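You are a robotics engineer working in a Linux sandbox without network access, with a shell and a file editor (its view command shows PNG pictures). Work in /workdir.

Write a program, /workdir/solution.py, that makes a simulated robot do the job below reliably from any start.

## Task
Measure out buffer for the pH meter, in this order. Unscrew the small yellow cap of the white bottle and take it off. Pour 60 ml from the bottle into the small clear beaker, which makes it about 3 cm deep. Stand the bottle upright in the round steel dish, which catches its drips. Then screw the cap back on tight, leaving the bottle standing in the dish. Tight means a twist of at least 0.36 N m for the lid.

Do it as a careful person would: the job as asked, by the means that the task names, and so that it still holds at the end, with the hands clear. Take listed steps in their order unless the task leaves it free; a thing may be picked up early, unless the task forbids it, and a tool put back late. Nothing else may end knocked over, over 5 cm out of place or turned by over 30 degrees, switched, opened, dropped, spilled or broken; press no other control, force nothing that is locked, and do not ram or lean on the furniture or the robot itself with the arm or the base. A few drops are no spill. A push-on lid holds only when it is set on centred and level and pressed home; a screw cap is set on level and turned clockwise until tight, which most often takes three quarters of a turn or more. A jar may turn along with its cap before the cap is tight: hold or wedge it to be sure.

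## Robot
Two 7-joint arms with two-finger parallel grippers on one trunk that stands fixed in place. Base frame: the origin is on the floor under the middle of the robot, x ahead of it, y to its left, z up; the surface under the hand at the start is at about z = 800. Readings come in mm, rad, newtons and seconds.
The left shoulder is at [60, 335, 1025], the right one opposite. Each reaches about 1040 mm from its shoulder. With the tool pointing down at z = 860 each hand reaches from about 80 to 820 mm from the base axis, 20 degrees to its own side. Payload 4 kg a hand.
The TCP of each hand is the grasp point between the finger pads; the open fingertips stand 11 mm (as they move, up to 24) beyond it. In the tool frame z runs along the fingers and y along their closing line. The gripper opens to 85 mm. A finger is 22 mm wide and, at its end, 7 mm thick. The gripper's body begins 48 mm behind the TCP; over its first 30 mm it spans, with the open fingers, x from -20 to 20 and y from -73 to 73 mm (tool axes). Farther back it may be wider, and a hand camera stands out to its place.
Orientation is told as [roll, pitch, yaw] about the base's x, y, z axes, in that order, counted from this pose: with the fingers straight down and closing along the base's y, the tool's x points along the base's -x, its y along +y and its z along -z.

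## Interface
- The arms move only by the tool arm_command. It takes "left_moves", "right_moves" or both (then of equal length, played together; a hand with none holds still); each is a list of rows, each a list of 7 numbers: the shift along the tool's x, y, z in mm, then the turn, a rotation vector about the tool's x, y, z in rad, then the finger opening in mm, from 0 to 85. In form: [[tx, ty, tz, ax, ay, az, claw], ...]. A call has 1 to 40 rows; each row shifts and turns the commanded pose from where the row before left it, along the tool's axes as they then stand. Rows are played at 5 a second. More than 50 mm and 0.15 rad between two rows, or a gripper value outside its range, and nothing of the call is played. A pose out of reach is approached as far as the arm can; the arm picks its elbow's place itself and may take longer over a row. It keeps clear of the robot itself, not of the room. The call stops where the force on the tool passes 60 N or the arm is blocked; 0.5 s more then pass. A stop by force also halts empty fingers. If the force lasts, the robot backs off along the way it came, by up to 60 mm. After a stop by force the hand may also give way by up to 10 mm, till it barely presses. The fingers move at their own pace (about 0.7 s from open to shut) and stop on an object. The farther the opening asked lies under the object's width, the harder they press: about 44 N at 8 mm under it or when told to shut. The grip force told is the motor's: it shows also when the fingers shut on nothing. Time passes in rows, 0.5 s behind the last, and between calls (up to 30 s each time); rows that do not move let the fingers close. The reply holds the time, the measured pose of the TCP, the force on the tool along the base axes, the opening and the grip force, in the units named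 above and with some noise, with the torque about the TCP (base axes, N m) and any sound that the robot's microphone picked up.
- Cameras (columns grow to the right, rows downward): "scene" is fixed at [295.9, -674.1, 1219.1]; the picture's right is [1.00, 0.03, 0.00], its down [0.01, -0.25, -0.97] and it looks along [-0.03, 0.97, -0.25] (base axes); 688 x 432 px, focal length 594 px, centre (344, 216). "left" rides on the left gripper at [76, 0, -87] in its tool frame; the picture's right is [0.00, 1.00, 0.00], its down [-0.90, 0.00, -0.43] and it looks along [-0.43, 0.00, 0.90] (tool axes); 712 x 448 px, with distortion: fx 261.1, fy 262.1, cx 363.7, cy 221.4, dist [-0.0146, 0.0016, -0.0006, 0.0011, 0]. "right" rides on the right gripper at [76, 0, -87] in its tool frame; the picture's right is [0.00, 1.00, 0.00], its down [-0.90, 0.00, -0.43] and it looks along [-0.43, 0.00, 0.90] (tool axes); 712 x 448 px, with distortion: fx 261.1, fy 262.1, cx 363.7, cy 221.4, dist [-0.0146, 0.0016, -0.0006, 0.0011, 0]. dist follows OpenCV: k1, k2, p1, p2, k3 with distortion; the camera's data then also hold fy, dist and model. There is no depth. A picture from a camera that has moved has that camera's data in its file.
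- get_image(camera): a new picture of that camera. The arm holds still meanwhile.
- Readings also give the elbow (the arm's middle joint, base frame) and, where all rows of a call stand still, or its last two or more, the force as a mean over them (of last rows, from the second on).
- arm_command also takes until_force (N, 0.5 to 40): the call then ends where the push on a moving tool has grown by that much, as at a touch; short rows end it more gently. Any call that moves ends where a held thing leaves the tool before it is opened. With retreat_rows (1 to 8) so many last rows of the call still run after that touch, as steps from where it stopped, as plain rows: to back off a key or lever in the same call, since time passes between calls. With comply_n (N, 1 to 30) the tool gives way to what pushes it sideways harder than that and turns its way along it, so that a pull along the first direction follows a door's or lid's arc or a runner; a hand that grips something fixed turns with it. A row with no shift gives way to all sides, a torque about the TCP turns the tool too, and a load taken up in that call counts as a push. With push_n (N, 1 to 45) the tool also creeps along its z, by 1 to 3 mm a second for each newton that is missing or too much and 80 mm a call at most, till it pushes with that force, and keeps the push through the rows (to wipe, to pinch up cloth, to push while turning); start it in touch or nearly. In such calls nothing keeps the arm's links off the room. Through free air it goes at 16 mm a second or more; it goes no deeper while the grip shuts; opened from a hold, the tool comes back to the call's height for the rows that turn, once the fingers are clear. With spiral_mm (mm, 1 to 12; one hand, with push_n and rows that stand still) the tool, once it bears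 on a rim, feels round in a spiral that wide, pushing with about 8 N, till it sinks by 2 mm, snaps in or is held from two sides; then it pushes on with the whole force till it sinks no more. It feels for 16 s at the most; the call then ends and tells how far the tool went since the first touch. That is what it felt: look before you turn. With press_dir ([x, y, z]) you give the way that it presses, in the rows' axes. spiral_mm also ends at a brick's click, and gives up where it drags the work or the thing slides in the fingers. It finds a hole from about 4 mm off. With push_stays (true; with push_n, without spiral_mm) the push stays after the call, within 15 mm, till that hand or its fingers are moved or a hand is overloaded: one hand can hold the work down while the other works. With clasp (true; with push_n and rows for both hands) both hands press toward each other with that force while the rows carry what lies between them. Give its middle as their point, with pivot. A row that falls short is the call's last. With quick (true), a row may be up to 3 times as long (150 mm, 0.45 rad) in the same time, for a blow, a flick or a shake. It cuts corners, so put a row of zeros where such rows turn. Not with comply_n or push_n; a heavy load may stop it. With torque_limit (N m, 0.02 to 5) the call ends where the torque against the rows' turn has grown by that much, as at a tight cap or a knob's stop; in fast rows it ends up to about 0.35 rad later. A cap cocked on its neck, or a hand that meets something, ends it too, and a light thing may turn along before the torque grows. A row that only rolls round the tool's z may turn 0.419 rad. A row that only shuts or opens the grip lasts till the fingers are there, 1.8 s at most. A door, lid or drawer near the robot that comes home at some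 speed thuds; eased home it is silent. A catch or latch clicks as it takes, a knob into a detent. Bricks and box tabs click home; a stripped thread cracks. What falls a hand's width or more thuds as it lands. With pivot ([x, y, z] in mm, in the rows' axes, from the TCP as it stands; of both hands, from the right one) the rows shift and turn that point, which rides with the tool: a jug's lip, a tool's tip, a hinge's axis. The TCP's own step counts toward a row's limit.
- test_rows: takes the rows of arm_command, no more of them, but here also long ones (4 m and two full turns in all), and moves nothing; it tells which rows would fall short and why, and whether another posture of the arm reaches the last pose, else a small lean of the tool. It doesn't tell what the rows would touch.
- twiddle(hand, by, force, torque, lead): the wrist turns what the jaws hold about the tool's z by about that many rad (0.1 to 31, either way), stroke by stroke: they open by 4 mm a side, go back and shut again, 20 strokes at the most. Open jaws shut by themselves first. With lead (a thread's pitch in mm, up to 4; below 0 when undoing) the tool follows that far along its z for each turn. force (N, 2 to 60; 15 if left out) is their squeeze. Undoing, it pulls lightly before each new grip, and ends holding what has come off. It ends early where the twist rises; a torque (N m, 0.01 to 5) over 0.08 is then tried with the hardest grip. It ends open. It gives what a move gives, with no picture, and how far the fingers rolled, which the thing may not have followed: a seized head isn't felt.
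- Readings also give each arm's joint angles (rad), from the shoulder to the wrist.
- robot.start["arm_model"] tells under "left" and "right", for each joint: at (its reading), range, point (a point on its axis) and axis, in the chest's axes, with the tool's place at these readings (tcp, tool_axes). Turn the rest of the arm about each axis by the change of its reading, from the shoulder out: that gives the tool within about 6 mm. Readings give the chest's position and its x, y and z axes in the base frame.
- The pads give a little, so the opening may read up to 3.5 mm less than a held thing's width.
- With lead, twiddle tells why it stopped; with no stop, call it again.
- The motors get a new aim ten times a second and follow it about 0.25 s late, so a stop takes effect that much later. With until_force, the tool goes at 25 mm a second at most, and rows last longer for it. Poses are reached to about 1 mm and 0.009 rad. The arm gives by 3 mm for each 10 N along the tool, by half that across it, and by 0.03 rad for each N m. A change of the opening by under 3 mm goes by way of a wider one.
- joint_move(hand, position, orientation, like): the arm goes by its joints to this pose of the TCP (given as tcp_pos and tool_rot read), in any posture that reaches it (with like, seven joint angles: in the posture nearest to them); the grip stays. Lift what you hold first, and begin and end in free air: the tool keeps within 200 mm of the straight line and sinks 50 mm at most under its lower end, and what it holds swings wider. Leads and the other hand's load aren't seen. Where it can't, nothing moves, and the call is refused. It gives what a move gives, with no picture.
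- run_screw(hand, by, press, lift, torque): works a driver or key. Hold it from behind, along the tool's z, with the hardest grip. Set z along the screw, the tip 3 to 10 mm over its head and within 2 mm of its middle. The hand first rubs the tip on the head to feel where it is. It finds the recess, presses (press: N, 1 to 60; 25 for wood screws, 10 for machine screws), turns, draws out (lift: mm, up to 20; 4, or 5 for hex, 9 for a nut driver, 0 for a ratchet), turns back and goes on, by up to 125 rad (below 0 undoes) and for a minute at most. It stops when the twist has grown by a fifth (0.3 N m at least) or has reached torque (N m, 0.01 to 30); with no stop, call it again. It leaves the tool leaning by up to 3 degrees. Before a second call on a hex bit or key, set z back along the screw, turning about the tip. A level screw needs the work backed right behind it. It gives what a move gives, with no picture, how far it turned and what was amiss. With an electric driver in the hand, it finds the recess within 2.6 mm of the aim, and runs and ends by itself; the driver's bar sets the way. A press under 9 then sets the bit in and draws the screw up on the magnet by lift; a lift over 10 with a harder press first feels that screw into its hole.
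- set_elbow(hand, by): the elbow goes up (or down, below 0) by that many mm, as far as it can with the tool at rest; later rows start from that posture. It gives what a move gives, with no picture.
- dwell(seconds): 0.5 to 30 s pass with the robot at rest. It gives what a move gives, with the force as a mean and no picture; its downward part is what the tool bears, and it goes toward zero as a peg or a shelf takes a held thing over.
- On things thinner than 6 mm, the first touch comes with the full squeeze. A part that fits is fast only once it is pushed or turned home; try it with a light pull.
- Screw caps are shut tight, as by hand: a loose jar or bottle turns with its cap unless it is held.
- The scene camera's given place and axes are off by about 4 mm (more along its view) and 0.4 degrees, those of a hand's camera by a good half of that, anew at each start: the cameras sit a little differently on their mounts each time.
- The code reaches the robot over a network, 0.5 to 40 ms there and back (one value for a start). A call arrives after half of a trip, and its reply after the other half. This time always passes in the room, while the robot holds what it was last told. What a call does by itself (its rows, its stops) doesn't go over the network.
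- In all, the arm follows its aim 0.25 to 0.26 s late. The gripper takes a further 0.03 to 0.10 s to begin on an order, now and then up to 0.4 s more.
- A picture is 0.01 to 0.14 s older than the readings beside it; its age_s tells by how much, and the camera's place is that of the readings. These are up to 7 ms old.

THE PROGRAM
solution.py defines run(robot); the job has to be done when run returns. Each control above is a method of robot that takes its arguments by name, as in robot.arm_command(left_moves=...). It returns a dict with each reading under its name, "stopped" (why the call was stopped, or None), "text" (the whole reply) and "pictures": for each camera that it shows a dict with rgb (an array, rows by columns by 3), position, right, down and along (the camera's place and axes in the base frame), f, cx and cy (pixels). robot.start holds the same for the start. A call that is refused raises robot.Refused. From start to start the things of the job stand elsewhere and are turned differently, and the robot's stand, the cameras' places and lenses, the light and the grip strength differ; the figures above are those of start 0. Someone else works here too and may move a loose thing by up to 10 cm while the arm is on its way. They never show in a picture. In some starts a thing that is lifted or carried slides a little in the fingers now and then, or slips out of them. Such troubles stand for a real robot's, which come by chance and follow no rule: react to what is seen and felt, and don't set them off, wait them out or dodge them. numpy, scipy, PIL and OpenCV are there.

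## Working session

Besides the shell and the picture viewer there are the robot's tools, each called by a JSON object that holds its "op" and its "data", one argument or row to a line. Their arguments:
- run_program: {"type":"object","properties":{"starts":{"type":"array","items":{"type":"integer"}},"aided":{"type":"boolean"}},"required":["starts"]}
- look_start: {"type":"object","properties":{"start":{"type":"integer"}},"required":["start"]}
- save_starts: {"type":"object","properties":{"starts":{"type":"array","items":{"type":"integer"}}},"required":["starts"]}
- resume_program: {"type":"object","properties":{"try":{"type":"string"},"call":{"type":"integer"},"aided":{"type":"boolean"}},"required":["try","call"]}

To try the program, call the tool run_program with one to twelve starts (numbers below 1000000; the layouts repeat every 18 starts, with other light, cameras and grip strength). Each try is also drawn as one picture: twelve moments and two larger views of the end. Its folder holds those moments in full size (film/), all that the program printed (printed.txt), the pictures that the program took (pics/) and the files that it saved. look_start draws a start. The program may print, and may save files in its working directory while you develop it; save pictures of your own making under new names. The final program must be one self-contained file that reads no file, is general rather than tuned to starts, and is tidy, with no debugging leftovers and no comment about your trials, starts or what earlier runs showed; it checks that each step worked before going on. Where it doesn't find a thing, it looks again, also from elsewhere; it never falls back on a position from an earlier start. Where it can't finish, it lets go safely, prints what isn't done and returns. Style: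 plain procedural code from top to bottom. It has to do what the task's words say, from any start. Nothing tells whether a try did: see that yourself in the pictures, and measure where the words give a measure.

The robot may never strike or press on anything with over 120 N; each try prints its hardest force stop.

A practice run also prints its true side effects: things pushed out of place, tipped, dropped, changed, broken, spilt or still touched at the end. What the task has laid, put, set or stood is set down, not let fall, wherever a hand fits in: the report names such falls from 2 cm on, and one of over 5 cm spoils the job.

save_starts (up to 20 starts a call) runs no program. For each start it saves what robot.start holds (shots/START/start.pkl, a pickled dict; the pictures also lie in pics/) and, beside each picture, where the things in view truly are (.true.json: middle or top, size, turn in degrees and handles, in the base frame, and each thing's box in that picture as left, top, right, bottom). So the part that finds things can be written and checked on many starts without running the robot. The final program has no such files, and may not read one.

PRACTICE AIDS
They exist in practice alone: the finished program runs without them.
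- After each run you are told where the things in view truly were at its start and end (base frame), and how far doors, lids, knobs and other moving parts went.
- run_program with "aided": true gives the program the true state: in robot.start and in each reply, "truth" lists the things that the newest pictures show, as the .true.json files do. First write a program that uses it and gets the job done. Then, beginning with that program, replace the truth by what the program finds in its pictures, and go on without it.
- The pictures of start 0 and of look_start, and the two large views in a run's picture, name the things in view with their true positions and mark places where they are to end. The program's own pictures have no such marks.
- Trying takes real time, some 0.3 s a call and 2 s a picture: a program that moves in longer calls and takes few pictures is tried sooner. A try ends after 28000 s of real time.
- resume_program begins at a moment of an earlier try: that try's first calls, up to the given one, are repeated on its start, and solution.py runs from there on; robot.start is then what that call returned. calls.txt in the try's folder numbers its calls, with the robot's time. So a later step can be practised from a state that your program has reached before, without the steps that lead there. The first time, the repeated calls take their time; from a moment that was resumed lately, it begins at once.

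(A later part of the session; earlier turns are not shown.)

```bash
cd /workdir && sed -n 1,380p dev/main.py
```

```text
"""Measure 60 ml of buffer into the beaker, stand the bottle in the dish and cap it again.

The right hand holds the bottle from the side. The left hand works the cap from above and, while
the cap lies on the bench, watches the level in the beaker. Units: mm, rad, N, s, ml.
"""
import time

import cv2
import numpy as np
from scipy.ndimage import map_coordinates
from scipy.spatial.transform import Rotation

# The robot.
UP = np.array([0.0, 0.0, 1.0])
TOOL_DOWN = np.diag([-1.0, 1.0, -1.0])
SHOULDER = {"left": np.array([60.0, 335.0, 1025.0]), "right": np.array([60.0, -335.0, 1025.0])}
UPPER_ARM, FOREARM, WRIST_TO_TCP, REACH = 421.0, 314.0, 310.0, 710.0
CAMERA_ON_TOOL = np.array([76.0, 0.0, -87.0])
COLUMNS = [(np.array([60.0, -330.0]), 50.0), (np.array([40.0, 0.0]), 40.0)]
ELBOW_UP = [0.3, 0.3, 0.0, 1.3, 0.0, 1.5, 2.2]
ELBOW_OUT = [-0.6, 1.3, -1.1, 1.7, -0.2, 0.9, 1.9]
OPEN, SHUT, ROUND_CAP = 85.0, 0.0, 56.0
FINGERTIP, ARMS_APART = 20.0, 145.0

# The things, as (radius, height above their foot).
BENCH = 800.0
RING = [(19.4, 169.0), (20.5, 170.5), (19.4, 172.0)]
HEAD = RING + [(20.0, 175.0), (20.0, 190.0), (19.0, 191.0)]
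CAP = [(20.0, 0.0), (20.0, 15.0), (19.0, 16.0)]
BOTTLE = [(40.0, 0.0), (40.0, 140.0), (18.0, 169.0), (20.5, 170.5), (17.7, 173.0), (17.7, 188.0)]
BEAKER = [(26.0, 0.0), (26.0, 71.0)]
DISH = [(95.0, 46.0)]
BORE, BEAKER_FLOOR = 23.5, 3.5
CAP_SEAT, DISH_FLOOR = 175.0, 4.0

# How they are handled.
GRIP_HEIGHT, GRIP_PITCH = 110.0, np.radians(12)
CAP_GRIP = 23.0
CARRY_FOOT = BENCH + 95
HOVER, CAP_CARRY, HIGH = BENCH + 270, BENCH + 290, BENCH + 360
LEFT_REST, RIGHT_REST = np.array([400.0, 480.0, BENCH]), np.array([380.0, -410.0, BENCH])
LIP_AHEAD = -6.0
DOSE = 60.0
STOP_LAG = 0.4
STEEPEST = np.radians(92)
TIGHT = 0.36

state = {}


class Trouble(Exception):
    """A step did not work and could not be put right."""


class Slip(Trouble):
    """The bottle or the cap has left the fingers."""


# ---------------------------------------------------------------------------------------- geometry

def toward(angle):
    return np.array([np.cos(angle), np.sin(angle), 0.0])


def bearing(vector):
    return np.arctan2(vector[1], vector[0])


def turn(vector):
    return Rotation.from_rotvec(vector).as_matrix()


def at_height(point, z):
    return np.array([point[0], point[1], z], float)


def apart(a, b):
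    """Level distance between points, or between each of many points and one."""
    return np.linalg.norm(np.asarray(a)[..., :2] - np.asarray(b)[..., :2], axis=-1)


def tool_axes(x, z):
    return np.column_stack([x, np.cross(z, x), z])


def from_side(heading):
    """Fingers closing level, camera on top, dipped a little so that the wrist rides high."""
    c, s = np.cos(GRIP_PITCH), np.sin(GRIP_PITCH)
    return tool_axes(s * toward(heading) + c * UP, c * toward(heading) - s * UP)


def from_above(point):
    """Left hand straight down over a point, turned so that its wrist has room either way."""
    return turn(UP * (bearing(at_height(point, 0) - SHOULDER["left"]) + 1.3)) @ TOOL_DOWN


def rings(profile):
    """Points on a round upright thing whose foot is at the origin."""
    a = np.linspace(0, 2 * np.pi, 48, endpoint=False)
    return np.vstack([np.column_stack([r * np.cos(a), r * np.sin(a), np.full_like(a, z)]) for r, z in profile])


# ------------------------------------------------------------------------------------------ motion

def call(control, **arguments):
    reply = getattr(state["robot"], control)(**arguments)
    state["now"].update(reply)
    if "left the tool" in (reply.get("stopped") or ""):
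        raise Slip(reply["stopped"])
    return reply


def pose(hand):
    now = state["now"]
    axes = Rotation.from_euler("xyz", now[hand + "_tool_rot"]).as_matrix() @ TOOL_DOWN
    return np.array(now[hand + "_tcp_pos"], float), axes


def opening(hand):
    return state["now"][hand + "_opening"]


def rows_through(hand, poses, step, twist):
    place, axes = pose(hand)
    rows = []
    for goal, goal_axes in poses:
        shift, spin = goal - place, Rotation.from_matrix(axes.T @ goal_axes).as_rotvec()
        count = int(max(np.linalg.norm(shift) / step, np.linalg.norm(spin) / twist)) + 1
        for _ in range(count):
            rows.append([*(axes.T @ shift / count).tolist(), *(spin / count).tolist(), state["claw"][hand]])
            axes = axes @ turn(spin / count)
        place = goal
    return rows


def play(hand, rows, **options):
    """Play rows; returns why they were stopped, or None."""
    for first in range(0, len(rows), 40):
        stopped = call("arm_command", **{hand + "_moves": rows[first:first + 40]}, **options)["stopped"]
        if stopped:
            return stopped
    return None


def miss(hand, goal, goal_axes):
    """How far the hand is from a pose, with a turn counted at 100 mm from the TCP."""
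    place, axes = pose(hand)
    return max(np.linalg.norm(goal - place), 100 * Rotation.from_matrix(axes.T @ goal_axes).magnitude())


def follow(hand, poses, step=40.0, twist=0.12, within=4.0):
    """Go through poses and make sure of the last one."""
    stopped = play(hand, rows_through(hand, poses, step, twist))
    for _ in range(3):
        if stopped or miss(hand, *poses[-1]) < within:
            break
        stopped = play(hand, rows_through(hand, poses[-1:], step, twist))
    if stopped or miss(hand, *poses[-1]) > within + 3:
        raise Trouble(f"the {hand} hand did not get to {poses[-1][0].round()}: {stopped or 'it fell short'}")


def move(hand, goal, axes=None, **pace):
    follow(hand, [(goal, pose(hand)[1] if axes is None else axes)], **pace)


def left_reach(place, axes=TOOL_DOWN):
    """A place for the left hand, drawn in level toward its shoulder if the wrist would be too far out."""
    wrist = place - WRIST_TO_TCP * axes[:, 2] - SHOULDER["left"]
    room = np.sqrt(REACH ** 2 - wrist[2] ** 2)
    return place - at_height(wrist, 0) * max(0.0, 1 - room / np.linalg.norm(wrist[:2]))


def rise(hand, z, step=40.0):
    place, axes = pose(hand)
    if place[2] < z - 3:
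        goal = at_height(place, z)
        move(hand, left_reach(goal, axes) if hand == "left" else goal, step=step, within=8.0)


def feel(hand, shift, force, step=1.5):
    """Move slowly until something is touched; tells whether it was."""
    place, axes = pose(hand)
    return bool(play(hand, rows_through(hand, [(place + shift, axes)], step, 0.1), until_force=force))


def touch_down(hand, gap):
    """Lower what the hand holds until it touches where it should; gap() tells how high it still is."""
    for _ in range(5):
        high = gap()
        touched = feel(hand, -UP * (high - 8), 3.0, 5.0) if high > 12 else feel(hand, -UP * (high + 6), 3.0, 1.0)
        if touched and gap() < 8:
            return True
    return False


def swing(hand, goal, axes, posture):
    """Go by the joints, in free air, into a given posture."""
    angles = Rotation.from_matrix(axes @ TOOL_DOWN.T).as_euler("xyz")
    call("joint_move", hand=hand, position=goal.tolist(), orientation=angles.tolist(), like=posture)
    if miss(hand, goal, axes) > 8:
        raise Trouble(f"the {hand} arm did not swing to {goal.round()}")


def grip(hand, width):
    state["claw"][hand] = width
    play(hand, [[0.0] * 6 + [width]] * 2)
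    return opening(hand)


# ------------------------------------------------------------------------------------------ vision

def camera_axes(picture):
    return np.array([picture["right"], picture["down"], picture["along"]])


def remounted(picture, error):
    """The picture with its camera shifted along its own axes (mm) and rolled about its view (mrad)."""
    axes = camera_axes(picture)
    right, down, along = turn([0, 0, error[3] / 1000]).T @ axes
    return dict(picture, position=picture["position"] + error[:3] @ axes, right=right, down=down, along=along)


def look(hand):
    return remounted(call("get_image", camera=hand)["pictures"][hand], state["mount"][hand])


def project(picture, points):
    x, y, z = np.moveaxis((points - picture["position"]) @ camera_axes(picture).T, -1, 0)
    x, y = (np.clip(c / np.maximum(z, 1e-3), -2, 2) for c in (x, y))
    k1, k2, p1, p2, k3 = picture["dist"]
    r2 = x * x + y * y
    bulge = 1 + r2 * (k1 + r2 * (k2 + r2 * k3))
    u = x * bulge + 2 * p1 * x * y + p2 * (r2 + 2 * x * x)
    v = y * bulge + 2 * p2 * x * y + p1 * (r2 + 2 * y * y)
    return np.stack([picture["f"] * u + picture["cx"] - 0.5, picture["fy"] * v + picture["cy"] - 0.5], -1)


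def back_project(picture, pixel, z):
    lens = np.array([[picture["f"], 0, picture["cx"] - 0.5], [0, picture["fy"], picture["cy"] - 0.5], [0, 0, 1]])
    x, y = cv2.undistortPoints(np.array([[pixel]], float), lens, np.array(picture["dist"], float))[0, 0]
    ray = np.array([x, y, 1.0]) @ camera_axes(picture)
    return picture["position"] + ray * (z - picture["position"][2]) / min(ray[2], -1e-6)


def sample(field, pixels):
    return map_coordinates(field, [pixels[..., 1], pixels[..., 0]], order=1, cval=np.nan)


def channels(picture):
    return cv2.split(cv2.GaussianBlur(picture["rgb"].astype(np.float32), (0, 0), 0.7))


def bench_blue(picture):
    r, _, b = channels(picture)
    return (b > 1.15 * r + 8) & (b > 70)


# Each field is higher on its thing than around it, and a step of 1 makes a clear edge.

def yellow_field(picture):
    r, g, b = channels(picture)
    return (np.minimum(r, g) - b) / 60


def steel_field(picture):
    r, _, b = channels(picture)
    return np.minimum(r - b, 0) / 60


def glass_field(picture):
    _, g, b = channels(picture)
    return np.where(bench_blue(picture), -np.log(g + b + 1) / 0.12, np.nan)


def outline(picture, points, count=96):
    """Even samples of a convex body's outline: as mixes of its points, and their outward normals."""
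    pixels = project(picture, points)
    a = cv2.convexHull(pixels.astype(np.float32), returnPoints=False)[:, 0]
    b = np.roll(a, -1)
    length = np.linalg.norm(pixels[b] - pixels[a], axis=1) + 1e-9
    ends = np.cumsum(length)
    at = (np.arange(count) + 0.5) * ends[-1] / count
    side = np.searchsorted(ends, at)
    share = (ends[side] - at) / length[side]
    mix = np.zeros((count, len(points)))
    mix[np.arange(count), a[side]] += share
    mix[np.arange(count), b[side]] += 1 - share
    along = (pixels[b[side]] - pixels[a[side]]) / length[side, None]
    return mix, np.column_stack([along[:, 1], -along[:, 0]])


def nearest_edges(field, pixels, normals, reach):
    """Along each normal: the offset of the field's steepest drop, whether it is an edge, whether it is seen."""
    offsets = np.arange(-reach - 2, reach + 2.25, 0.5)
    line = sample(field, pixels[:, None] + offsets[:, None] * normals[:, None])
    drop = np.nan_to_num(line[:, :-6] - line[:, 6:])
    k = drop[:, 1:-1].argmax(1) + 1
    before, peak, after = (drop[np.arange(len(k)), k + i] for i in (-1, 0, 1))
    gap = offsets[k + 3] + 0.25 * (before - after) / np.minimum(before - 2 * peak + after, -1e-6)
    return gap, (peak > 0.4) & (peak >= np.maximum(before, after)), np.isfinite(line).all(1)


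def fit_outline(views, bodies, guess, spread, reaches=(8, 4, 2, 2)):
    """Fit convex bodies, a function of some parameters, to the edges in (picture, field) views.

    Returns the parameters and the share of the outline in view that lies on an edge.
    """
    guess, pull = np.array(guess, float), np.diag(1 / np.array(spread, float))
    fit = guess.copy()
    for reach in reaches:
        slopes, gaps, in_view = [], [], 0
        nudged = [bodies(fit + 0.01 * e) for e in np.eye(len(fit))]
        for picture, field in views:
            for part, points in enumerate(bodies(fit)):
                mix, normals = outline(picture, points)
                pixels = project(picture, mix @ points)
                gap, edge, seen = nearest_edges(field, pixels, normals, reach)
                slope = [((project(picture, mix @ n[part]) - pixels) * normals).sum(1) / 0.01 for n in nudged]
                slopes.append(np.transpose(slope)[edge & seen])
                gaps.append(gap[edge & seen])
                in_view += seen.sum()
        slope, gap, step = np.vstack(slopes), np.concatenate(gaps), np.zeros(len(fit))
        for scale in np.geomspace(reach, 0.7, 8):
            weight = 1 / (1 + ((gap - slope @ step) / scale) ** 2)
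            step = np.linalg.lstsq(np.vstack([slope * weight[:, None], pull]),
                                   np.r_[gap * weight, pull @ (guess - fit)], rcond=None)[0]
        fit += step
    return fit, (np.abs(gap - slope @ step) < 1.2).sum() / max(in_view, 64)


def calibrate(hand, pictures):
    """Find how the camera sits on its mount from where it sees the open fingertips.

    The last picture is of the present pose. The fingers are dark and stay put in all of the
    pictures, so the brightest of each pixel gives them a clean background.
    """
    picture = pictures[-1]
    place, axes = pose(hand)
    field = -np.max([channels(p)[2] for p in pictures], axis=0) / 100
    tips = [place + np.array([[x, side * y, z] for x in (-9.8, 9.8) for y in (42.6, 50.6) for z in (-1.7, 8.3)]) @ axes.T
            for side in (-1, 1)]

    def as_seen(error):
        true = remounted(picture, error)
        return [picture["position"] + (tip - true["position"]) @ camera_axes(true).T @ camera_axes(picture) for tip in tips]

    error, support = fit_outline([(picture, field)], as_seen, np.zeros(4), [1, 1, 2, 2], (12, 6, 3, 2, 2))
    if support > 0.4:
        state["mount"][hand] = error
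    return support > 0.4


def bench_grid(step, near=None, within=None):
    x, y = np.meshgrid(np.arange(250.0, 690.0, step), np.arange(-650.0, 750.0, step))
    grid = np.column_stack([x.ravel(), y.ravel(), np.full(x.size, BENCH)])
    return grid if near is None else grid[apart(grid, near) < within]


def find_vessel(pictures, profile, field_of, near=None):
    """Try the outline of the beaker or the dish all over the bench, or near a place; returns its foot or None."""
    radius, foot, top = profile[0][0], profile[0][1], profile[-1][1]
    margin = 3 + radius / 15
    angles = np.radians(np.r_[np.linspace(90, 270, 11), np.linspace(-70, 70, 8), [90] * 3, [-90] * 3])
    heights = BENCH + np.r_[[top] * 11, [foot] * 8, np.tile(np.linspace(foot, top, 5)[1:4], 2)]
    views = [(p, field_of(p)) for p in pictures]
    grid = bench_grid(margin, near, 140)
    score = np.zeros(len(grid))
    for picture, field in views:
        a = bearing((picture["position"] - grid).T)[:, None] + angles
        inner, outer = (sample(field, project(picture, np.stack(
            [grid[:, :1] + r * np.cos(a), grid[:, 1:2] + r * np.sin(a), heights + 0 * a], -1)))
            for r in (radius - margin, radius + margin))
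        score += np.nan_to_num(np.clip(inner - outer, -1, 1)).mean(1)
    best, best_merit, body = None, 0.0, rings(profile)
    for _ in range(4):
        peak = score.argmax()
        fit, support = fit_outline(views, lambda p: [body + at_height(p, BENCH)], grid[peak, :2], [10, 10], (5, 3, 2))
        if support > 0.45 and score[peak] > 0.45 and support * score[peak] > best_merit:
            best, best_merit = at_height(fit, BENCH), support * score[peak]
        score[apart(grid, grid[peak]) < radius] = 0
```

```bash
cd /workdir && sed -n 381,760p dev/main.py
```

```text
    if best is None and near is not None:
        fit, support = fit_outline(views, lambda p: [body + at_height(p, BENCH)], near[:2], [10, 10], (3, 2))
        if support > 0.35 and apart(fit, near) < 4:
            return near
    return best


def yellow_blobs(picture):
    """Middle and greatest width, in pixels, of each strongly yellow patch."""
    r, g, b = channels(picture)
    mask = (np.minimum(r, g) - b > 30) & (b < 0.6 * r) & (g > 0.65 * r) & (g < 1.15 * r)
    for contour in cv2.findContours(mask.astype(np.uint8), cv2.RETR_EXTERNAL, cv2.CHAIN_APPROX_NONE)[0]:
        middle, radius = cv2.minEnclosingCircle(contour)
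        if radius > 7:
            yield middle, 2 * radius


def find_yellow(picture, profile, foot, near=None, within=140):
    """Find a level yellow part of the bottle whose foot is at about a given height; returns that foot or None."""
    body = rings(profile)
    middle = (profile[0][1] + profile[-1][1]) / 2
    views = [(picture, yellow_field(picture))]
    best, best_support = None, 0.4
    for pixel, width in yellow_blobs(picture):
        guess = at_height(back_project(picture, pixel, foot + middle), foot)
        if not 220 < guess[0] < 720 or (near is not None and apart(guess, near) > within):
            continue
        expected = 2 * cv2.minEnclosingCircle(project(picture, body + guess).astype(np.float32))[1]
        if not 0.75 < width / expected < 1.3:
            continue
        fit, support = fit_outline(views, lambda p: [body + p], guess, [20, 20, 0.1], (max(5, width / 6), 5, 3, 2))
        if support > best_support:
            best, best_support = fit, support
    return best


def refit_yellow(picture, profile, guess, axes=np.eye(3)):
    """Place a yellow part close to the camera in all three axes; returns its foot or None."""
    body, views = rings(profile) @ axes.T, [(picture, yellow_field(picture))]
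    best, best_support = None, 0.35
    for lower, reach in ((0, 8), (0, 20), (0, 40), (5, 12), (10, 12), (-5, 12), (16, 12), (24, 12)):
        fit, support = fit_outline(views, lambda p: [body + p], guess - lower * axes[:, 2], [10, 10, 10],
                                   (reach, reach / 2, reach / 4 + 2, 3, 2))
        if support > best_support:
            best, best_support = fit, support
        if best_support > (0.5 if profile is RING else 0.75):
            break
    return best


def change_field(picture, before):
    """How much each pixel has changed, beyond what exposure and a shifting shadow explain."""
    now, then = np.dstack(channels(picture)), np.dstack(channels(before)) + 1
    then *= np.median(now[::8, ::8] / then[::8, ::8], axis=(0, 1))
    size = np.linalg.norm(then, axis=2)
    shade = np.clip((now * then).sum(2) / size ** 2, 0.85, 1.25)
    return np.linalg.norm(now - shade[..., None] * then, axis=2) / (0.15 * np.maximum(size, 150))


def liquid_volume(picture, empty, beaker):
    """The ml in the beaker, from how far up its far wall the picture has changed since it was empty."""
    field = change_field(picture, empty)
    floor = beaker + UP * BEAKER_FLOOR
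    depths = np.arange(0.0, 60.0, 0.5)
    far = np.array([toward(bearing(beaker - picture["position"]) + a) for a in np.radians(np.arange(-55, 56, 5))])
    wet = np.median(sample(field, project(picture, floor + BORE * far + depths[:, None, None] * UP)), axis=1)
    depth = depths[np.cumsum(np.clip(np.nan_to_num(wet), 0, 0.9) - 0.45).argmax()]
    if depth > 2:
        fit, support = fit_outline([(picture, field)], lambda p: [rings([(BORE, 0), (BORE, p[2])]) + floor + [*p[:2], 0]],
                                   [0, 0, depth], [1, 1, 3], (3, 2))
        if support > 0.4:
            depth = fit[2]
    return np.pi * BORE ** 2 * depth / 1000


# ---------------------------------------------------------------------------------------- planning

def strain(place, axes):
    """How awkward a side grip is for the right arm with its elbow out; above 1 it is near a limit."""
    wrist = place - WRIST_TO_TCP * axes[:, 2]
    reach = np.linalg.norm(wrist - SHOULDER["right"])
    cosine = (FOREARM ** 2 + reach ** 2 - UPPER_ARM ** 2) / (2 * FOREARM * reach)
    bend = bearing(axes[:, 2]) - bearing(wrist - SHOULDER["right"]) - np.arccos(np.clip(cosine, -1, 1))
    return max(abs(reach - 495) / 215, abs(bend - 1.1) / 0.85, (wrist[0] - 450) / 230)


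def easiest_heading(cost):
    return min(np.radians(np.arange(50, 151, 2.5)), key=cost)


def holding_heading(foot):
    grip_point = at_height(foot, BENCH + GRIP_HEIGHT)
    return easiest_heading(lambda h: max(strain(grip_point - back * toward(h), from_side(h)) for back in (0, 100)))


def pouring_pose(beaker, heading, tilt):
    """The right hand's pose as the bottle tips: its lip closes in and ends as low over the beaker as is safe."""
    ahead, held_at = toward(heading - np.pi / 2), state["held_at"]
    away = 80 * max(0.0, 1 - tilt / 1.2)
    radius, height = np.transpose(BOTTLE)
    along = np.arange(0.0, height[-1] + 1)
    side = np.where(np.abs(along - held_at[2]) < 14, 58.0, np.interp(along, height, radius))
    side, along = np.r_[side, 73.0] - radius[-1], np.r_[along, held_at[2] - 10] - height[-1]
    out = side * np.cos(tilt) + along * np.sin(tilt) + LIP_AHEAD
    drop = side * np.sin(tilt) - along * np.cos(tilt)
    floor = np.where(out > -BEAKER[-1][0] - 4, BEAKER[-1][1] + 5, 16.0)
    floor[-1] = 16.0
    lip = at_height(beaker + (LIP_AHEAD - away) * ahead, BENCH + (floor + drop).max() + away / 4)
    lean = turn(toward(heading) * tilt)
    tcp_from_lip = turn(UP * heading) @ held_at - radius[-1] * ahead - height[-1] * UP
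    return lip + lean @ tcp_from_lip, lean @ from_side(heading)


def pouring_heading(beaker):
    def cost(heading):
        body = beaker + np.arange(40, 201, 20)[:, None] * toward(heading + np.pi / 2)
        room = min(apart(body, middle).min() - radius for middle, radius in COLUMNS + [(state["dish"], DISH[0][0])])
        poses = [pouring_pose(beaker, heading, tilt) for tilt in (0.0, 1.5)]
        return max(1 + (65 - room) / 40, *(strain(*p) for p in poses))
    return easiest_heading(cost)


def vantage(beaker, heading):
    """The left hand's way to a side view of the beaker: it leans, comes round and stays back as its reach needs."""
    for effort in np.arange(0.0, 3.0, 0.1):
        lean, stretch = np.interp(effort, [0, 1], [0.26, 0.87]), max(effort - 1, 0)
        direction = heading + 0.25 + 0.45 * min(stretch, 1)
        axes = tool_axes(toward(direction + np.pi / 2), -np.sin(lean) * toward(direction) - np.cos(lean) * UP)
        place = at_height(beaker + (150 + 80 * stretch) * toward(direction), BENCH + 195) - axes @ CAMERA_ON_TOOL
        if np.linalg.norm(place - WRIST_TO_TCP * axes[:, 2] - SHOULDER["left"]) < REACH - 40:
            break
    return [(left_reach(at_height(place + 70 * toward(direction), HIGH), axes), axes), (place, axes)]


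def free_spots(radius, others):
    """Places within the left hand's reach where the bench shows bare and the given (place, room) pairs allow."""
    grid = bench_grid(10.0)
    reach = apart(grid, SHOULDER["left"])
    grid = grid[(reach > 260) & (reach < 590) & (grid[:, 0] > 310) & (grid[:, 0] < 520)]
    for place, room in others:
        grid = grid[apart(grid, place) > room]
    disc = rings([(radius, 0), (radius / 2, 0)])[::2]
    bare = [np.nan_to_num(sample(bench_blue(p).astype(np.float32), project(p, grid[:, None] + disc))).mean(1) > 0.95
            for p in state["survey"]]
    return grid[np.any(bare, axis=0)]


def room_beside_right_arm(points, foot):
    """How far points are, seen from above, from the right arm while it holds a bottle standing there."""
    shoulder = at_height(SHOULDER["right"], 0)
    wrist = at_height(foot - WRIST_TO_TCP * toward(holding_heading(foot)), 0)
    reach = np.linalg.norm(wrist - shoulder)
    spread = np.arccos(np.clip((UPPER_ARM ** 2 + reach ** 2 - FOREARM ** 2) / (2 * UPPER_ARM * reach), -1, 1))
    elbow = shoulder + UPPER_ARM * toward(bearing(wrist - shoulder) - spread)
    arm = np.vstack([np.linspace(a, b, 20) for a, b in ((foot, wrist), (wrist, elbow), (elbow, shoulder))])
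    return apart(np.asarray(points)[..., None, :], arm).min(-1)


# ------------------------------------------------------------------------------------------- steps

def survey():
    """Calibrate both hand cameras and find the bottle, the beaker and the dish."""
    raw = {hand: [state["robot"].start["pictures"][hand]] for hand in SHOULDER}
    stations = [(430, 300, 1150, 0.0), (360, 170, 1130, 0.25), (480, 200, 1170, 0.1), (360, 380, 1120, 0.15)]
    pictures, calibrated = [], set()
    for count, (x, y, z, lean) in enumerate(stations):
        for hand, side in (("right", -1), ("left", 1)):
            place, axes = np.array([x, side * y, z], float), turn([0, lean, 0]) @ turn(UP * side * 0.5) @ TOOL_DOWN
            if count == 0:
                swing(hand, place, axes, ELBOW_UP)
            else:
                move(hand, place, axes)
            raw[hand].append(call("get_image", camera=hand)["pictures"][hand])
            if count and calibrate(hand, raw[hand]):
                calibrated.add(hand)
        if len(calibrated) < 2:
            continue
        pictures = [remounted(p, state["mount"][hand]) for hand in raw for p in raw[hand][-2:]]
        heads = [find_yellow(p, HEAD, BENCH) for p in pictures]
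        heads = [(apart(foot, p["position"]), foot) for foot, p in zip(heads, pictures) if foot is not None]
        state["bottle"] = min(heads, key=lambda h: h[0])[1] if heads else None
        state["beaker"] = find_vessel(pictures, BEAKER, glass_field)
        state["dish"] = find_vessel(pictures, DISH, steel_field)
        if all(state[thing] is not None for thing in ("bottle", "beaker", "dish")):
            state["survey"] = pictures
            return
    raise Trouble("the bottle, the beaker and the dish were not all found")


def left_over(point, z=HOVER):
    place = left_reach(at_height(point, z))
    rise("left", HOVER)
    move("left", place, from_above(place))


def left_aside():
    left_over(LEFT_REST, HIGH)


def locate(thing, profile, field_of):
    """Look afresh at the beaker or the dish from above, from one place after another until it shows."""
    for shift in ([0, 60, 0], [-40, 130, 0], [70, 0, 0]):
        left_over(state[thing] + shift, HIGH)
        picture = look("left")
        foot = find_vessel([picture], profile, field_of, state[thing])
        if foot is not None:
            state[thing] = foot
            return
    raise Trouble(f"the {thing} was not found again")


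def search(profile, near):
    """Look from above for the bottle's top or the cap, first near a place and then all over the bench."""
    for station in (near, near + [-40, 120, 0], [400, 350], [420, 80], [330, -150], [380, 600]):
        left_over(station, HIGH)
        foot = find_yellow(look("left"), profile, BENCH)
        if foot is not None:
            return foot
    return None


# The bottle.

def bottle_top():
    return HEAD if state["capped"] else RING


def hold_axes():
    """The held bottle's axes: along the hand's heading, across it, and up through the neck."""
    return pose("right")[1] @ from_side(0.0).T


def held_foot():
    return pose("right")[0] - hold_axes() @ state["held_at"]


def check_hold():
    """See where the right TCP is on the bottle now, as the bottle may have slid in the fingers."""
    if opening("right") < 60:
        raise Slip("the bottle has left the fingers")
    for _ in range(2):
        foot = refit_yellow(look("right"), bottle_top(), held_foot(), hold_axes())
        if foot is not None:
            state["held_at"] = (pose("right")[0] - foot) @ hold_axes() * [1, 0, 1]
            return
    raise Trouble("the bottle is not where it should be in the hand")


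def close_on_bottle():
    if not 74 < grip("right", SHUT) < 82:
        grip("right", OPEN)
        return False
    state.update(holding=True, standing=True, held_at=GRIP_HEIGHT * UP)
    check_hold()
    state["bottle"] = held_foot()
    return True


def grip_bottle():
    """Close in on the standing bottle from the side, looking again at every stage, and grip it."""
    for _ in range(6):
        left_aside()
        heading = holding_heading(state["bottle"])
        axes = from_side(heading)
        high = at_height(state["bottle"] - 150 * toward(heading), HOVER + 20)
        if pose("right")[1][2, 2] < -0.5:
            swing("right", high, axes, ELBOW_OUT)
        else:
            rise("right", high[2])
            move("right", high, axes)
        for back, above in ((150, 80), (110, 20), (70, 0), (35, 0), (0, 0)):
            goal = state["bottle"] + (GRIP_HEIGHT + above) * UP - back * axes[:, 2]
            move("right", goal, axes, step=30.0 if back > 50 else 8.0, within=4.0 if back > 70 else 1.0)
            picture = look("right")
            foot = find_yellow(picture, bottle_top(), state["bottle"][2], state["bottle"]) if above else None
            if foot is None:
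                foot = refit_yellow(picture, bottle_top(), state["bottle"])
            if foot is None:
                break
            moved, state["bottle"] = apart(foot, state["bottle"]), at_height(foot, state["bottle"][2])
            if moved > (30 if above else 8 if back > 50 else 3):
                break
        else:
            if close_on_bottle():
                return
        if back < 110:
            move("right", pose("right")[0] - (110 - back) * axes[:, 2], step=15.0)
        if foot is None:
            find_bottle()
    raise Trouble("the bottle could not be gripped")


def find_bottle():
    rise("right", HOVER - 40)
    foot = search(bottle_top(), state["bottle"])
    if foot is None:
        raise Trouble("the bottle was not found standing anywhere")
    state["bottle"] = foot


def carry_bottle(foot, heading):
    state.update(standing=False, in_dish=False)
    rise("right", CARRY_FOOT + state["held_at"][2], step=15.0)
    check_hold()
    place = at_height(foot, CARRY_FOOT) + turn(UP * heading) @ state["held_at"]
    move("right", place, from_side(heading), step=25.0, twist=0.08)


def stand_bottle(floor):
    """Lower the carried bottle onto a floor, let it settle upright and take hold again; tells whether it got there."""
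    def gap():
        check_hold()
        return held_foot()[2] - floor

    above = pose("right")[0]
    if not touch_down("right", gap):
        move("right", above, step=15.0)
        return False
    grip("right", OPEN)
    state.update(holding=False, bottle=held_foot())
    foot = refit_yellow(look("right"), bottle_top(), state["bottle"])
    if foot is not None:
        move("right", foot + GRIP_HEIGHT * UP, step=5.0, within=1.5)
    if foot is None or not close_on_bottle():
        raise Trouble("the bottle does not stand upright between the fingers")
    return True


def stand_on_bench():
    """Stand the held bottle on the nearest bare spot that the left hand reaches."""
    spots = free_spots(55, [(state["beaker"], 130), (state["dish"], 190)])
    for _ in range(3):
        if not len(spots):
            break
        spot = spots[apart(spots, held_foot()).argmin()]
        carry_bottle(spot, holding_heading(spot))
        if stand_bottle(BENCH):
            return
        spots = spots[apart(spots, spot) > 90]
    raise Trouble("there is no free place for the bottle within the left hand's reach")


def release_bottle():
    grip("right", OPEN)
    state["holding"] = False
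    place, axes = pose("right")
    move("right", place - 100 * axes[:, 2], step=12.0)
    rise("right", HOVER)


# The cap.

def holds_cap():
    return state["claw"]["left"] == SHUT and 35 < opening("left") < 42


def held_cap():
    """Where the foot of the cap in the left hand is, or None if it sits askew."""
    if not holds_cap():
        raise Slip("the cap has left the fingers")
    expected = pose("left")[0] - (CAP_GRIP - 3) * UP
    foot = refit_yellow(look("left"), CAP, expected)
    return foot if foot is not None and np.linalg.norm(foot - expected) < 13 else None


def cap_gap():
    """How far the cap stands above its seat on the held bottle, or None if it is not on the neck."""
    def head(p):
        return [rings(RING + [(r, CAP_SEAT + p[3] + z) for r, z in CAP]) @ hold_axes().T + p[:3]]

    picture = look("right")
    fit, support = fit_outline([(picture, yellow_field(picture))], head, [*held_foot(), 0], [3, 3, 3, 5], (20, 10, 5, 3, 2))
    return fit[3] if support > 0.6 else None


def lay_cap_down():
    """Set the cap on a bare spot, best where the left hand can also get at it once the bottle is in the dish."""
    spots = free_spots(35, [(state["beaker"], 240), (state["dish"], 165)])
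    spots = spots[room_beside_right_arm(spots, held_foot()) > ARMS_APART + 20]
    for _ in range(3):
```

```bash
cd /workdir && sed -n 761,1120p dev/main.py
```

```text
        if not len(spots):
            break
        place, axes = pose("left")
        cramped = np.maximum(ARMS_APART + 50 - room_beside_right_arm(spots, state["dish"]), 0)
        cramped += np.maximum(330 - apart(spots, SHOULDER["left"]), 0) / 3
        spot = spots[(apart(spots, place) + 15 * cramped).argmin()]
        state["cap"] = (at_height(place, BENCH) + spot) / 2
        unwound = turn(UP * np.clip(state["now"]["left_joint angles"][6], -1, 0)) @ axes
        over = CAP_CARRY if room_beside_right_arm(place, held_foot()) < ARMS_APART else max(place[2], BENCH + 120)
        follow("left", [(at_height(place, over), axes), (at_height(spot, over), unwound),
                        (at_height(spot, BENCH + 100), unwound)])
        state["cap"], foot = spot, held_cap()
        overhang = FINGERTIP if foot is None else max(FINGERTIP, pose("left")[0][2] - foot[2])
        if touch_down("left", lambda: pose("left")[0][2] - overhang - BENCH):
            state["cap_loose"] = False
            free_left_hand()
            return
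        spots = spots[apart(spots, spot) > 80]
    raise Trouble("there is no free place for the cap")


def free_left_hand():
    """Open the left hand, lift it and unwind its arm."""
    grip("left", ROUND_CAP)
    rise("left", HIGH)
    place = pose("left")[0]
    swing("left", place, from_above(place), ELBOW_UP)


def pick_up_cap():
    """Close in on the lying cap from above until two looks agree, and grip it; tells whether that worked."""
    if room_beside_right_arm(state["cap"], held_foot()) < ARMS_APART:
        return False
    left_over(state["cap"])
    grip("left", ROUND_CAP)
    for z in (HOVER, BENCH + 120, BENCH + 65, BENCH + 65, BENCH + 65):
        if room_beside_right_arm(state["cap"], held_foot()) < ARMS_APART:
            break
        move("left", at_height(state["cap"], z), within=1.5)
        foot = find_yellow(look("left"), CAP, state["cap"][2], state["cap"])
        if foot is None:
            break
        moved, state["cap"] = apart(foot, state["cap"]), foot
        if z < BENCH + 100 and moved < 2.5:
            if not feel("left", foot + CAP_GRIP * UP - pose("left")[0], 8.0, step=5.0):
                grip("left", SHUT)
                state["cap_loose"] = True
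            break
    if not holds_cap():
        grip("left", ROUND_CAP)
        rise("left", HOVER)
    return holds_cap()


def fetch_cap():
    """Search for the cap and pick it up, if need be with the bottle taken out of the way."""
    for attempt in range(4):
        if attempt == 1:
            left_aside()
            carry_bottle(RIGHT_REST, holding_heading(RIGHT_REST))
        foot = search(CAP, state["cap"])
        if foot is not None:
            state["cap"] = foot + UP * DISH_FLOOR * (apart(foot, state["dish"]) < 70)
            if pick_up_cap():
                return
    raise Trouble("the cap could not be fetched")


# The job.

def take_bottle():
    if not state["holding"]:
        grip_bottle()


def unscrew_cap():
    if not state["capped"]:
        return
    if apart(held_foot(), SHOULDER["left"]) > 605:
        stand_on_bench()
    left_over(state["bottle"])
    foot = find_yellow(look("left"), HEAD, state["bottle"][2], state["bottle"], 15)
    middle = state["bottle"] if foot is None else (state["bottle"] + foot) / 2
    grip("left", ROUND_CAP)
    move("left", middle + (CAP_SEAT + CAP_GRIP) * UP, step=15.0, within=1.0)
    for _ in range(3):
        reply = call("twiddle", hand="left", by=-12, force=40, lead=-3)
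        if "come off" in reply["text"]:
            break
    else:
        raise Trouble("the cap does not come off")
    state["claw"]["left"] = SHUT
    state.update(capped=False, cap_loose=True, cap=at_height(middle, BENCH))
    rise("left", state["bottle"][2] + BOTTLE[-1][1] + FINGERTIP + 25, step=8.0)
    lay_cap_down()


def tilt_bottle(tilt):
    tilts = np.linspace(state["tilt"], tilt, int(abs(tilt - state["tilt"]) / 0.08) + 2)[1:]
    state["tilt"] = max(state["tilt"], tilt)
    follow("right", [pouring_pose(state["beaker"], state["heading"], t) for t in tilts], step=20.0, twist=0.09)
    state["tilt"] = tilt


def nod_bottle(tilt):
    """Change the tilt by a little, at once."""
    state["tilt"] = tilt
    stopped = play("right", rows_through("right", [pouring_pose(state["beaker"], state["heading"], tilt)], 30.0, 0.14))
    if stopped:
        raise Trouble(f"the bottle was stopped while pouring: {stopped}")


def get_ready_to_pour():
    """Bring the left camera beside the beaker and the lip over it, short of pouring; returns the view of it."""
    for attempt in range(4):
        rise("left", HIGH)
        planned = state["beaker"]
        heading = state["heading"] = pouring_heading(planned)
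        carry_bottle(pouring_pose(planned, heading, 0.0)[0] - turn(UP * heading) @ state["held_at"], heading)
        if attempt:
            locate("beaker", BEAKER, glass_field)
            if apart(state["beaker"], planned) > 20:
                continue
        follow("left", vantage(planned, heading))
        for tilt in np.radians([0, 25, 50, 68, 75]):
            if tilt:
                check_hold()
                tilt_bottle(tilt)
            picture = look("left")
            foot = find_vessel([picture], BEAKER, glass_field, state["beaker"])
            half_hidden = tilt > np.radians(60)
            if foot is None or apart(foot, planned) > 20 or (half_hidden and apart(foot, state["beaker"]) > 8):
                break
            if not half_hidden:
                state["beaker"] = foot
        else:
            return picture
        tilt_bottle(0.0)
        if foot is not None:
            state["beaker"] = foot
    raise Trouble("the beaker could not be kept in view under the bottle")


def let_run(empty, tilt):
    """Tilt on for a steady, tapering stream and tip back as the dose is reached; returns the last tilt."""
    times, levels = [], []
    while tilt < STEEPEST:
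        steeper = tilt != state["tilt"]
        if steeper:
            check_hold()
            nod_bottle(tilt)
        else:
            call("dwell", seconds=0.5)
        picture = look("left")
        taken = time.process_time() - picture["age_s"]
        level = liquid_volume(picture, empty, state["beaker"])
        if level < 2 and not levels:
            tilt += np.radians(1.0)
            continue
        state["poured"] = level
        times, levels = times[-2:] + [state["now"]["t"] - picture["age_s"]], levels[-2:] + [level]
        flow = (level - levels[0]) / max(times[-1] - times[0], 0.1)
        wait = (DOSE - level) / max(flow, 2.0) - (time.process_time() - taken) - STOP_LAG
        if wait < 0.6:
            time.sleep(max(wait, 0.0))
            break
        if not steeper and flow < 2.0 + (DOSE - level) / 7:
            tilt += np.radians(0.4)
    nod_bottle(tilt - 0.13)
    return tilt


def pour():
    if state["poured"]:
        return
    empty = get_ready_to_pour()
    tilt = np.radians(78)
    for _ in range(4):
        tilt = let_run(empty, tilt) + np.radians(0.2)
        call("dwell", seconds=1.0)
        state["poured"] = liquid_volume(look("left"), empty, state["beaker"])
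        if state["poured"] > DOSE - 3:
            break
    tilt_bottle(0.0)


def stand_in_dish():
    """Stand the bottle in the middle of the dish, which the left camera watches from above."""
    def over_dish():
        foot = find_vessel([look("left")], DISH, steel_field, state["dish"])
        return foot is not None and apart(foot, held_foot()) < 30

    rise("left", HIGH)
    for _ in range(4):
        heading = holding_heading(state["dish"])
        left_over(state["dish"] + [0, 60, 0], HIGH)
        carry_bottle(state["dish"] - 170 * toward(heading), heading)
        locate("dish", DISH, steel_field)
        carry_bottle(state["dish"], holding_heading(state["dish"]))
        if over_dish() and stand_bottle(BENCH + DISH_FLOOR) and over_dish():
            state["in_dish"] = True
            return
    raise Trouble("the bottle could not be stood in the dish")


def set_cap_on():
    """Centre the held cap over the neck and lower it until it rests on the thread."""
    check_hold()
    seat = held_foot() + CAP_SEAT * UP
    place, axes = pose("left")
    state["cap"] = at_height((place + seat) / 2, BENCH)
    follow("left", [(at_height(place, CAP_CARRY), axes), (at_height(seat, CAP_CARRY), from_above(seat)),
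                    (seat + (CAP_GRIP + 40) * UP, from_above(seat))], within=1.5)
    state["cap"] = at_height(seat, BENCH)
    foot = held_cap()
    if foot is None:
        raise Trouble("the cap sits askew in the fingers")
    home = seat + pose("left")[0] - foot
    move("left", home + 18 * UP, step=15.0, within=0.7)
    touched = feel("left", -24 * UP, 4.0, step=1.0)
    if touched and pose("left")[0][2] > home[2] + 7:
        play("left", [[0.0] * 6 + [SHUT]] * 3, push_n=8, spiral_mm=4)
    if not touched or pose("left")[0][2] > home[2] + 7:
        raise Trouble("the cap does not go onto the neck")


def screw_cap_on():
    """Turn the cap until it is well past tight; tells whether it got there and is seated."""
    state.update(capped=True, cap_loose=False, bottle=held_foot())
    for _ in range(2):
        reply = call("twiddle", hand="left", by=12, force=30, torque=1.5 * TIGHT, lead=3)
        tight = "torque asked for" in (reply["stopped"] or "")
        if tight:
            break
    grip("left", ROUND_CAP)
    rise("left", HOVER)
    gap = cap_gap()
    if gap is None:
        state.update(capped=False, cap_loose=True)
        raise Slip("the cap has left the neck")
    return tight and gap < 1.0


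def close_bottle():
    for _ in range(4):
        if state["capped"]:
            unscrew_cap()
        if not state["in_dish"]:
            stand_in_dish()
        if not (holds_cap() or pick_up_cap()):
            fetch_cap()
        if not state["in_dish"]:
            stand_in_dish()
        set_cap_on()
        if screw_cap_on():
            return
    raise Trouble("the cap could not be screwed on tight")


def leave_bottle():
    if not state["in_dish"]:
        stand_in_dish()
    release_bottle()
    if find_yellow(look("right"), HEAD, state["bottle"][2], state["bottle"], 15) is None:
        state["in_dish"] = False
        raise Trouble("the bottle does not stand where it was left")


def recover():
    """Get back to holding the bottle upright and knowing where the cap is."""
    if state["holding"] and opening("right") < 60:
        state.update(holding=False, tilt=0.0, in_dish=False, bottle=at_height(pose("right")[0], BENCH))
        grip("right", OPEN)
        rise("right", HOVER)
        find_bottle()
    if not state["holding"]:
        grip_bottle()
    if state["tilt"]:
        tilt_bottle(0.0)
    if holds_cap():
        lay_cap_down()
    elif state["cap_loose"]:
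        free_left_hand()
        if cap_gap() is not None:
            state.update(capped=True, cap_loose=False)
        else:
            fetch_cap()
            if not state["poured"]:
                lay_cap_down()


def persist(step):
    """Run a step, putting things right and starting it over when it goes wrong; tells whether it was done."""
    for attempt in range(4):
        try:
            if attempt and step is not survey:
                recover()
            step()
            return True
        except (Trouble, state["robot"].Refused) as trouble:
            print(f"Trouble: {trouble}")
    return False


def let_go():
    """Set down whatever is still held, and take the hands away."""
    for needed, step in ((lambda: state["tilt"], lambda: tilt_bottle(0.0)),
                         (holds_cap, lay_cap_down),
                         (lambda: state["holding"] and not state["standing"], stand_on_bench),
                         (lambda: state["holding"] and state["standing"], release_bottle),
                         (lambda: True, lambda: rise("left", HIGH))):
        try:
            if needed():
                step()
        except (Trouble, state["robot"].Refused) as trouble:
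            print(f"Trouble while letting go: {trouble}")


def run(robot):
    state.clear()
    state.update(robot=robot, now=dict(robot.start), claw={"left": OPEN, "right": OPEN},
                 mount={"left": np.zeros(4), "right": np.zeros(4)},
                 holding=False, standing=True, in_dish=False, tilt=0.0, capped=True, cap_loose=False, poured=0.0)
    steps = [(survey, "finding the things"), (take_bottle, "gripping the bottle"), (unscrew_cap, "taking the cap off"),
             (pour, "pouring"), (close_bottle, "capping the bottle"), (leave_bottle, "leaving it in the dish")]
    while steps and persist(steps[0][0]):
        steps.pop(0)
    let_go()
    if steps:
        print("Not done: " + ", ".join(name for _, name in steps))
    elif abs(state["poured"] - DOSE) > 6:
        print(f"Not done: the beaker holds about {state['poured']:.0f} ml instead of {DOSE:.0f}")
    else:
        print(f"Done: about {state['poured']:.0f} ml poured, and the bottle stands capped in the dish")
```

```bash
cd /workdir && cat dev/hooks.py && echo ------- && cat dev/faults.py && cat dev/build.py && ls; ls tries 2>/dev/null | tail -5
```

```text
# ---- practice-only logging
import pickle, traceback
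np.set_printoptions(precision=2, suppress=True, linewidth=200)
_run, _call = run, call
TRUE = {}
_n = [0]
def call(control, **arguments):
    keep = {k: v for k, v in state.items() if k not in ("robot", "now", "survey")}
    keep["claw"] = dict(keep["claw"])
    _n[0] += 1
    _p0 = state["now"]["left_tcp_pos"]
    try:
        r = _call(control, **arguments)
    except Slip:
        print(f"   [{_n[0]}] slip at", state["now"]["t"], "L", state["now"]["left_tcp_pos"], "R", state["now"]["right_tcp_pos"], state["now"]["text"].split("chest axes")[-1].splitlines()[1:])
        raise
    for t in r.get("truth") or []:
        o = TRUE.get(t["name"])
        if o and (t["name"] in ("beaker", "catch dish") or (t["name"] == "buffer bottle" and not state["holding"])) and np.abs(np.subtract(o["centre"], t["centre"])).max() > 4:
            print(f"   [{_n[0]}] MOVED", t["name"], o["centre"], t["centre"], "L", state["now"]["left_tcp_pos"], "R", state["now"]["right_tcp_pos"])
        TRUE[t["name"]] = t
    if control == "get_image":
        c = arguments["camera"]
        pic = dict(r["pictures"][c]); rgb = pic.pop("rgb")
        pic["png"] = cv2.imencode(".png", rgb)[1]
        pickle.dump(dict(pic=pic, cam=c, S={k: v for k, v in state["now"].items() if k not in ("pictures", "arm_model")}, true=dict(TRUE), state=keep, where=[f.name for f in traceback.extract_stack()[-6:-1]]), open(f"s{_n[0]:03d}_{c}.pkl", "wb"))
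    if control == "twiddle":
        print(f"   [{_n[0]}] twiddle dz {r['left_tcp_pos'][2] - _p0[2]:.1f}", " ".join(r["text"].split("chest axes")[-1].splitlines()[1:])[15:75])
    elif (r.get("stopped") and "changed by as much" not in r["stopped"]) or "heard" in r.get("text", ""):
        print(f"   [{_n[0]}] t={r['t']} {control} stopped={str(r.get('stopped'))[:75]}", [l for l in r["text"].splitlines() if "heard" in l])
    return r
def _true(name):
    t = TRUE.get(name)
    return None if t is None else np.array([*t["centre"][:2], t["foot_top_z"][0]])
def _wrap(name, what=None):
    f = globals()[name]
    def g(*a, **k):
        n0 = _n[0]
        if what is None:
            pickle.dump({k: v for k, v in state.items() if k not in ("robot", "now")}, open(f"state{n0:03d}.pkl", "wb")) if name in SAVE else None
            print(f"[{n0}] t={state['now']['t']} {name}")
        r = f(*a, **k)
        if what is not None:
            w = what(a, r)
            if w is not None: print(f"   [{_n[0]}] {name}", w)
        else:
            pass
        return r
    globals()[name] = g
def _err(r, name):
    t = _true(name)
    return f"{name} {r} err {None if r is None or t is None else r - t}"
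SAVE = ("pour", "pick_up_cap", "lay_cap_down", "stand_in_dish", "set_cap_on", "unscrew_cap", "recover")
for _s in ("survey", "grip_bottle", "stand_on_bench", "unscrew_cap", "lay_cap_down", "pour", "stand_in_dish", "pick_up_cap", "set_cap_on", "screw_cap_on", "release_bottle", "recover", "fetch_cap"):
    _wrap(_s)
def _big(r, name, lim):
    t = _true(name)
    if r is None or t is None or np.abs(r - t).max() > lim:
        return _err(r, name)
_wrap("find_vessel", lambda a, r: _big(r, "beaker" if a[1] is BEAKER else "catch dish", 3))
_wrap("find_yellow", lambda a, r: _big(r, "lid" if a[1] is CAP else "buffer bottle", 5 if "survey" in state else 8) if r is not None or "survey" in state else None)
_wrap("held_cap", lambda a, r: f"{(r - pose('left')[0]) @ pose('left')[1]} tilt {TRUE.get('lid', {}).get('tilt')}" if np.linalg.norm((r - pose('left')[0]) @ pose('left')[1] - [0, 0, 22]) > 2.5 else None)
_last = [np.zeros(3)] * 2
def _hold(a, r):
    _last[:] = [_last[1], state["held_at"]]
    if np.abs(_last[0] - _last[1]).max() > 2.5:
        print(f"   [{_n[0]}] t={state['now']['t']} held_at {state['held_at']} open {opening('right')} tilt {TRUE.get('buffer bottle', {}).get('tilt')}")
_wrap("check_hold", _hold)
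_wrap("calibrate", lambda a, r: None if r else f"{a[0]} failed")
_wrap("cap_gap", lambda a, r: r)
WEIGH = False
_tilt = tilt_bottle
_w = {}
def _load():
    return np.mean([-call("dwell", seconds=30)["right_mean force"][2] for _ in range(2)])
def tilt_bottle(tilt):
    if WEIGH and "full" not in _w:
        _w["full"] = _load()
    _tilt(tilt)
    if WEIGH and state["poured"] and "rest" not in _w:
        _w["rest"] = _load()
        print("WEIGHED", _w, (_w["full"] - _w["rest"]) / 0.00981, "seen", state["poured"])
_lv = liquid_volume
def liquid_volume(*a):
    v = _lv(*a)
    print(f"{np.degrees(state['tilt']):.1f}:{v:.0f}", end=" ")
    return v
def run(robot):
    _w.clear()
    for t in robot.start.get("truth") or []:
        TRUE[t["name"]] = t
    if "RESUME" not in globals():
        return _run(robot)
    state.update(pickle.load(open(RESUME, "rb")))
    state.update(robot=robot, now=dict(robot.start))
    _n[0] = int(RESUME[-7:-4])
    resumed()
-------

# ---- practice-only fault injection
def _after(name, n, act):
    f, k = globals()[name], [0]
    def g(*a, **kw):
        r = f(*a, **kw)
        k[0] += 1
        if k[0] == n:
            print("FAULT after", name)
            return act(r)
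        return r
    globals()[name] = g
def _shift(**d):
    def act(r):
        for k, v in d.items():
            state[k] = state[k] + np.array([*v, 0.0])
        return r
    return act
def _drop_in(where, n, test):
    f, k = globals()["play"], [0]
    def g(hand, rows, **o):
        if hand == "left" and where in [x.name for x in traceback.extract_stack()] and test(rows) and holds_cap():
            k[0] += 1
            if k[0] == n:
                f(hand, rows[:int(len(rows) * DROP_AT) or 1], **o)
                print("FAULT drop at", pose("left")[0])
                state["robot"].arm_command(left_moves=[[0] * 6 + [50]] * 3)
                call("arm_command", left_moves=[[0] * 6 + [0]] * 3)
                raise Slip("dropped on purpose")
        return f(hand, rows, **o)
    globals()["play"] = g
_run2 = run
def run(robot):
    global DROP_AT
    x = [t for t in robot.start["truth"] if t["name"] == "buffer bottle"][0]["centre"][0]
    if x == 310:
        _after("survey", 1, _shift(bottle=(40, 70), beaker=(-60, 70), dish=(30, -90)))
        _after("lay_cap_down", 1, _shift(cap=(60, -70)))
    elif x == 500:
        DROP_AT = 0.1
        _drop_in("unscrew_cap", 1, lambda rows: True)
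        _after("screw_cap_on", 1, lambda r: False)
    elif x == 439:
        DROP_AT = 0.55
        _drop_in("lay_cap_down", 1, lambda rows: True)
    elif x == 448:
        DROP_AT = 0.7
        _drop_in("set_cap_on", 1, lambda rows: True)
    _run2(robot)
import sys
m=open('/workdir/dev/main.py').read()
m+=''.join(open(a).read() for a in sys.argv[1:])
compile(m,'solution.py','exec')
open('/workdir/solution.py','w').write(m)
crop.py
dev
kin.py
mont.py
pics
reach.py
runs
shots
solution.py
start0
summ.py
```

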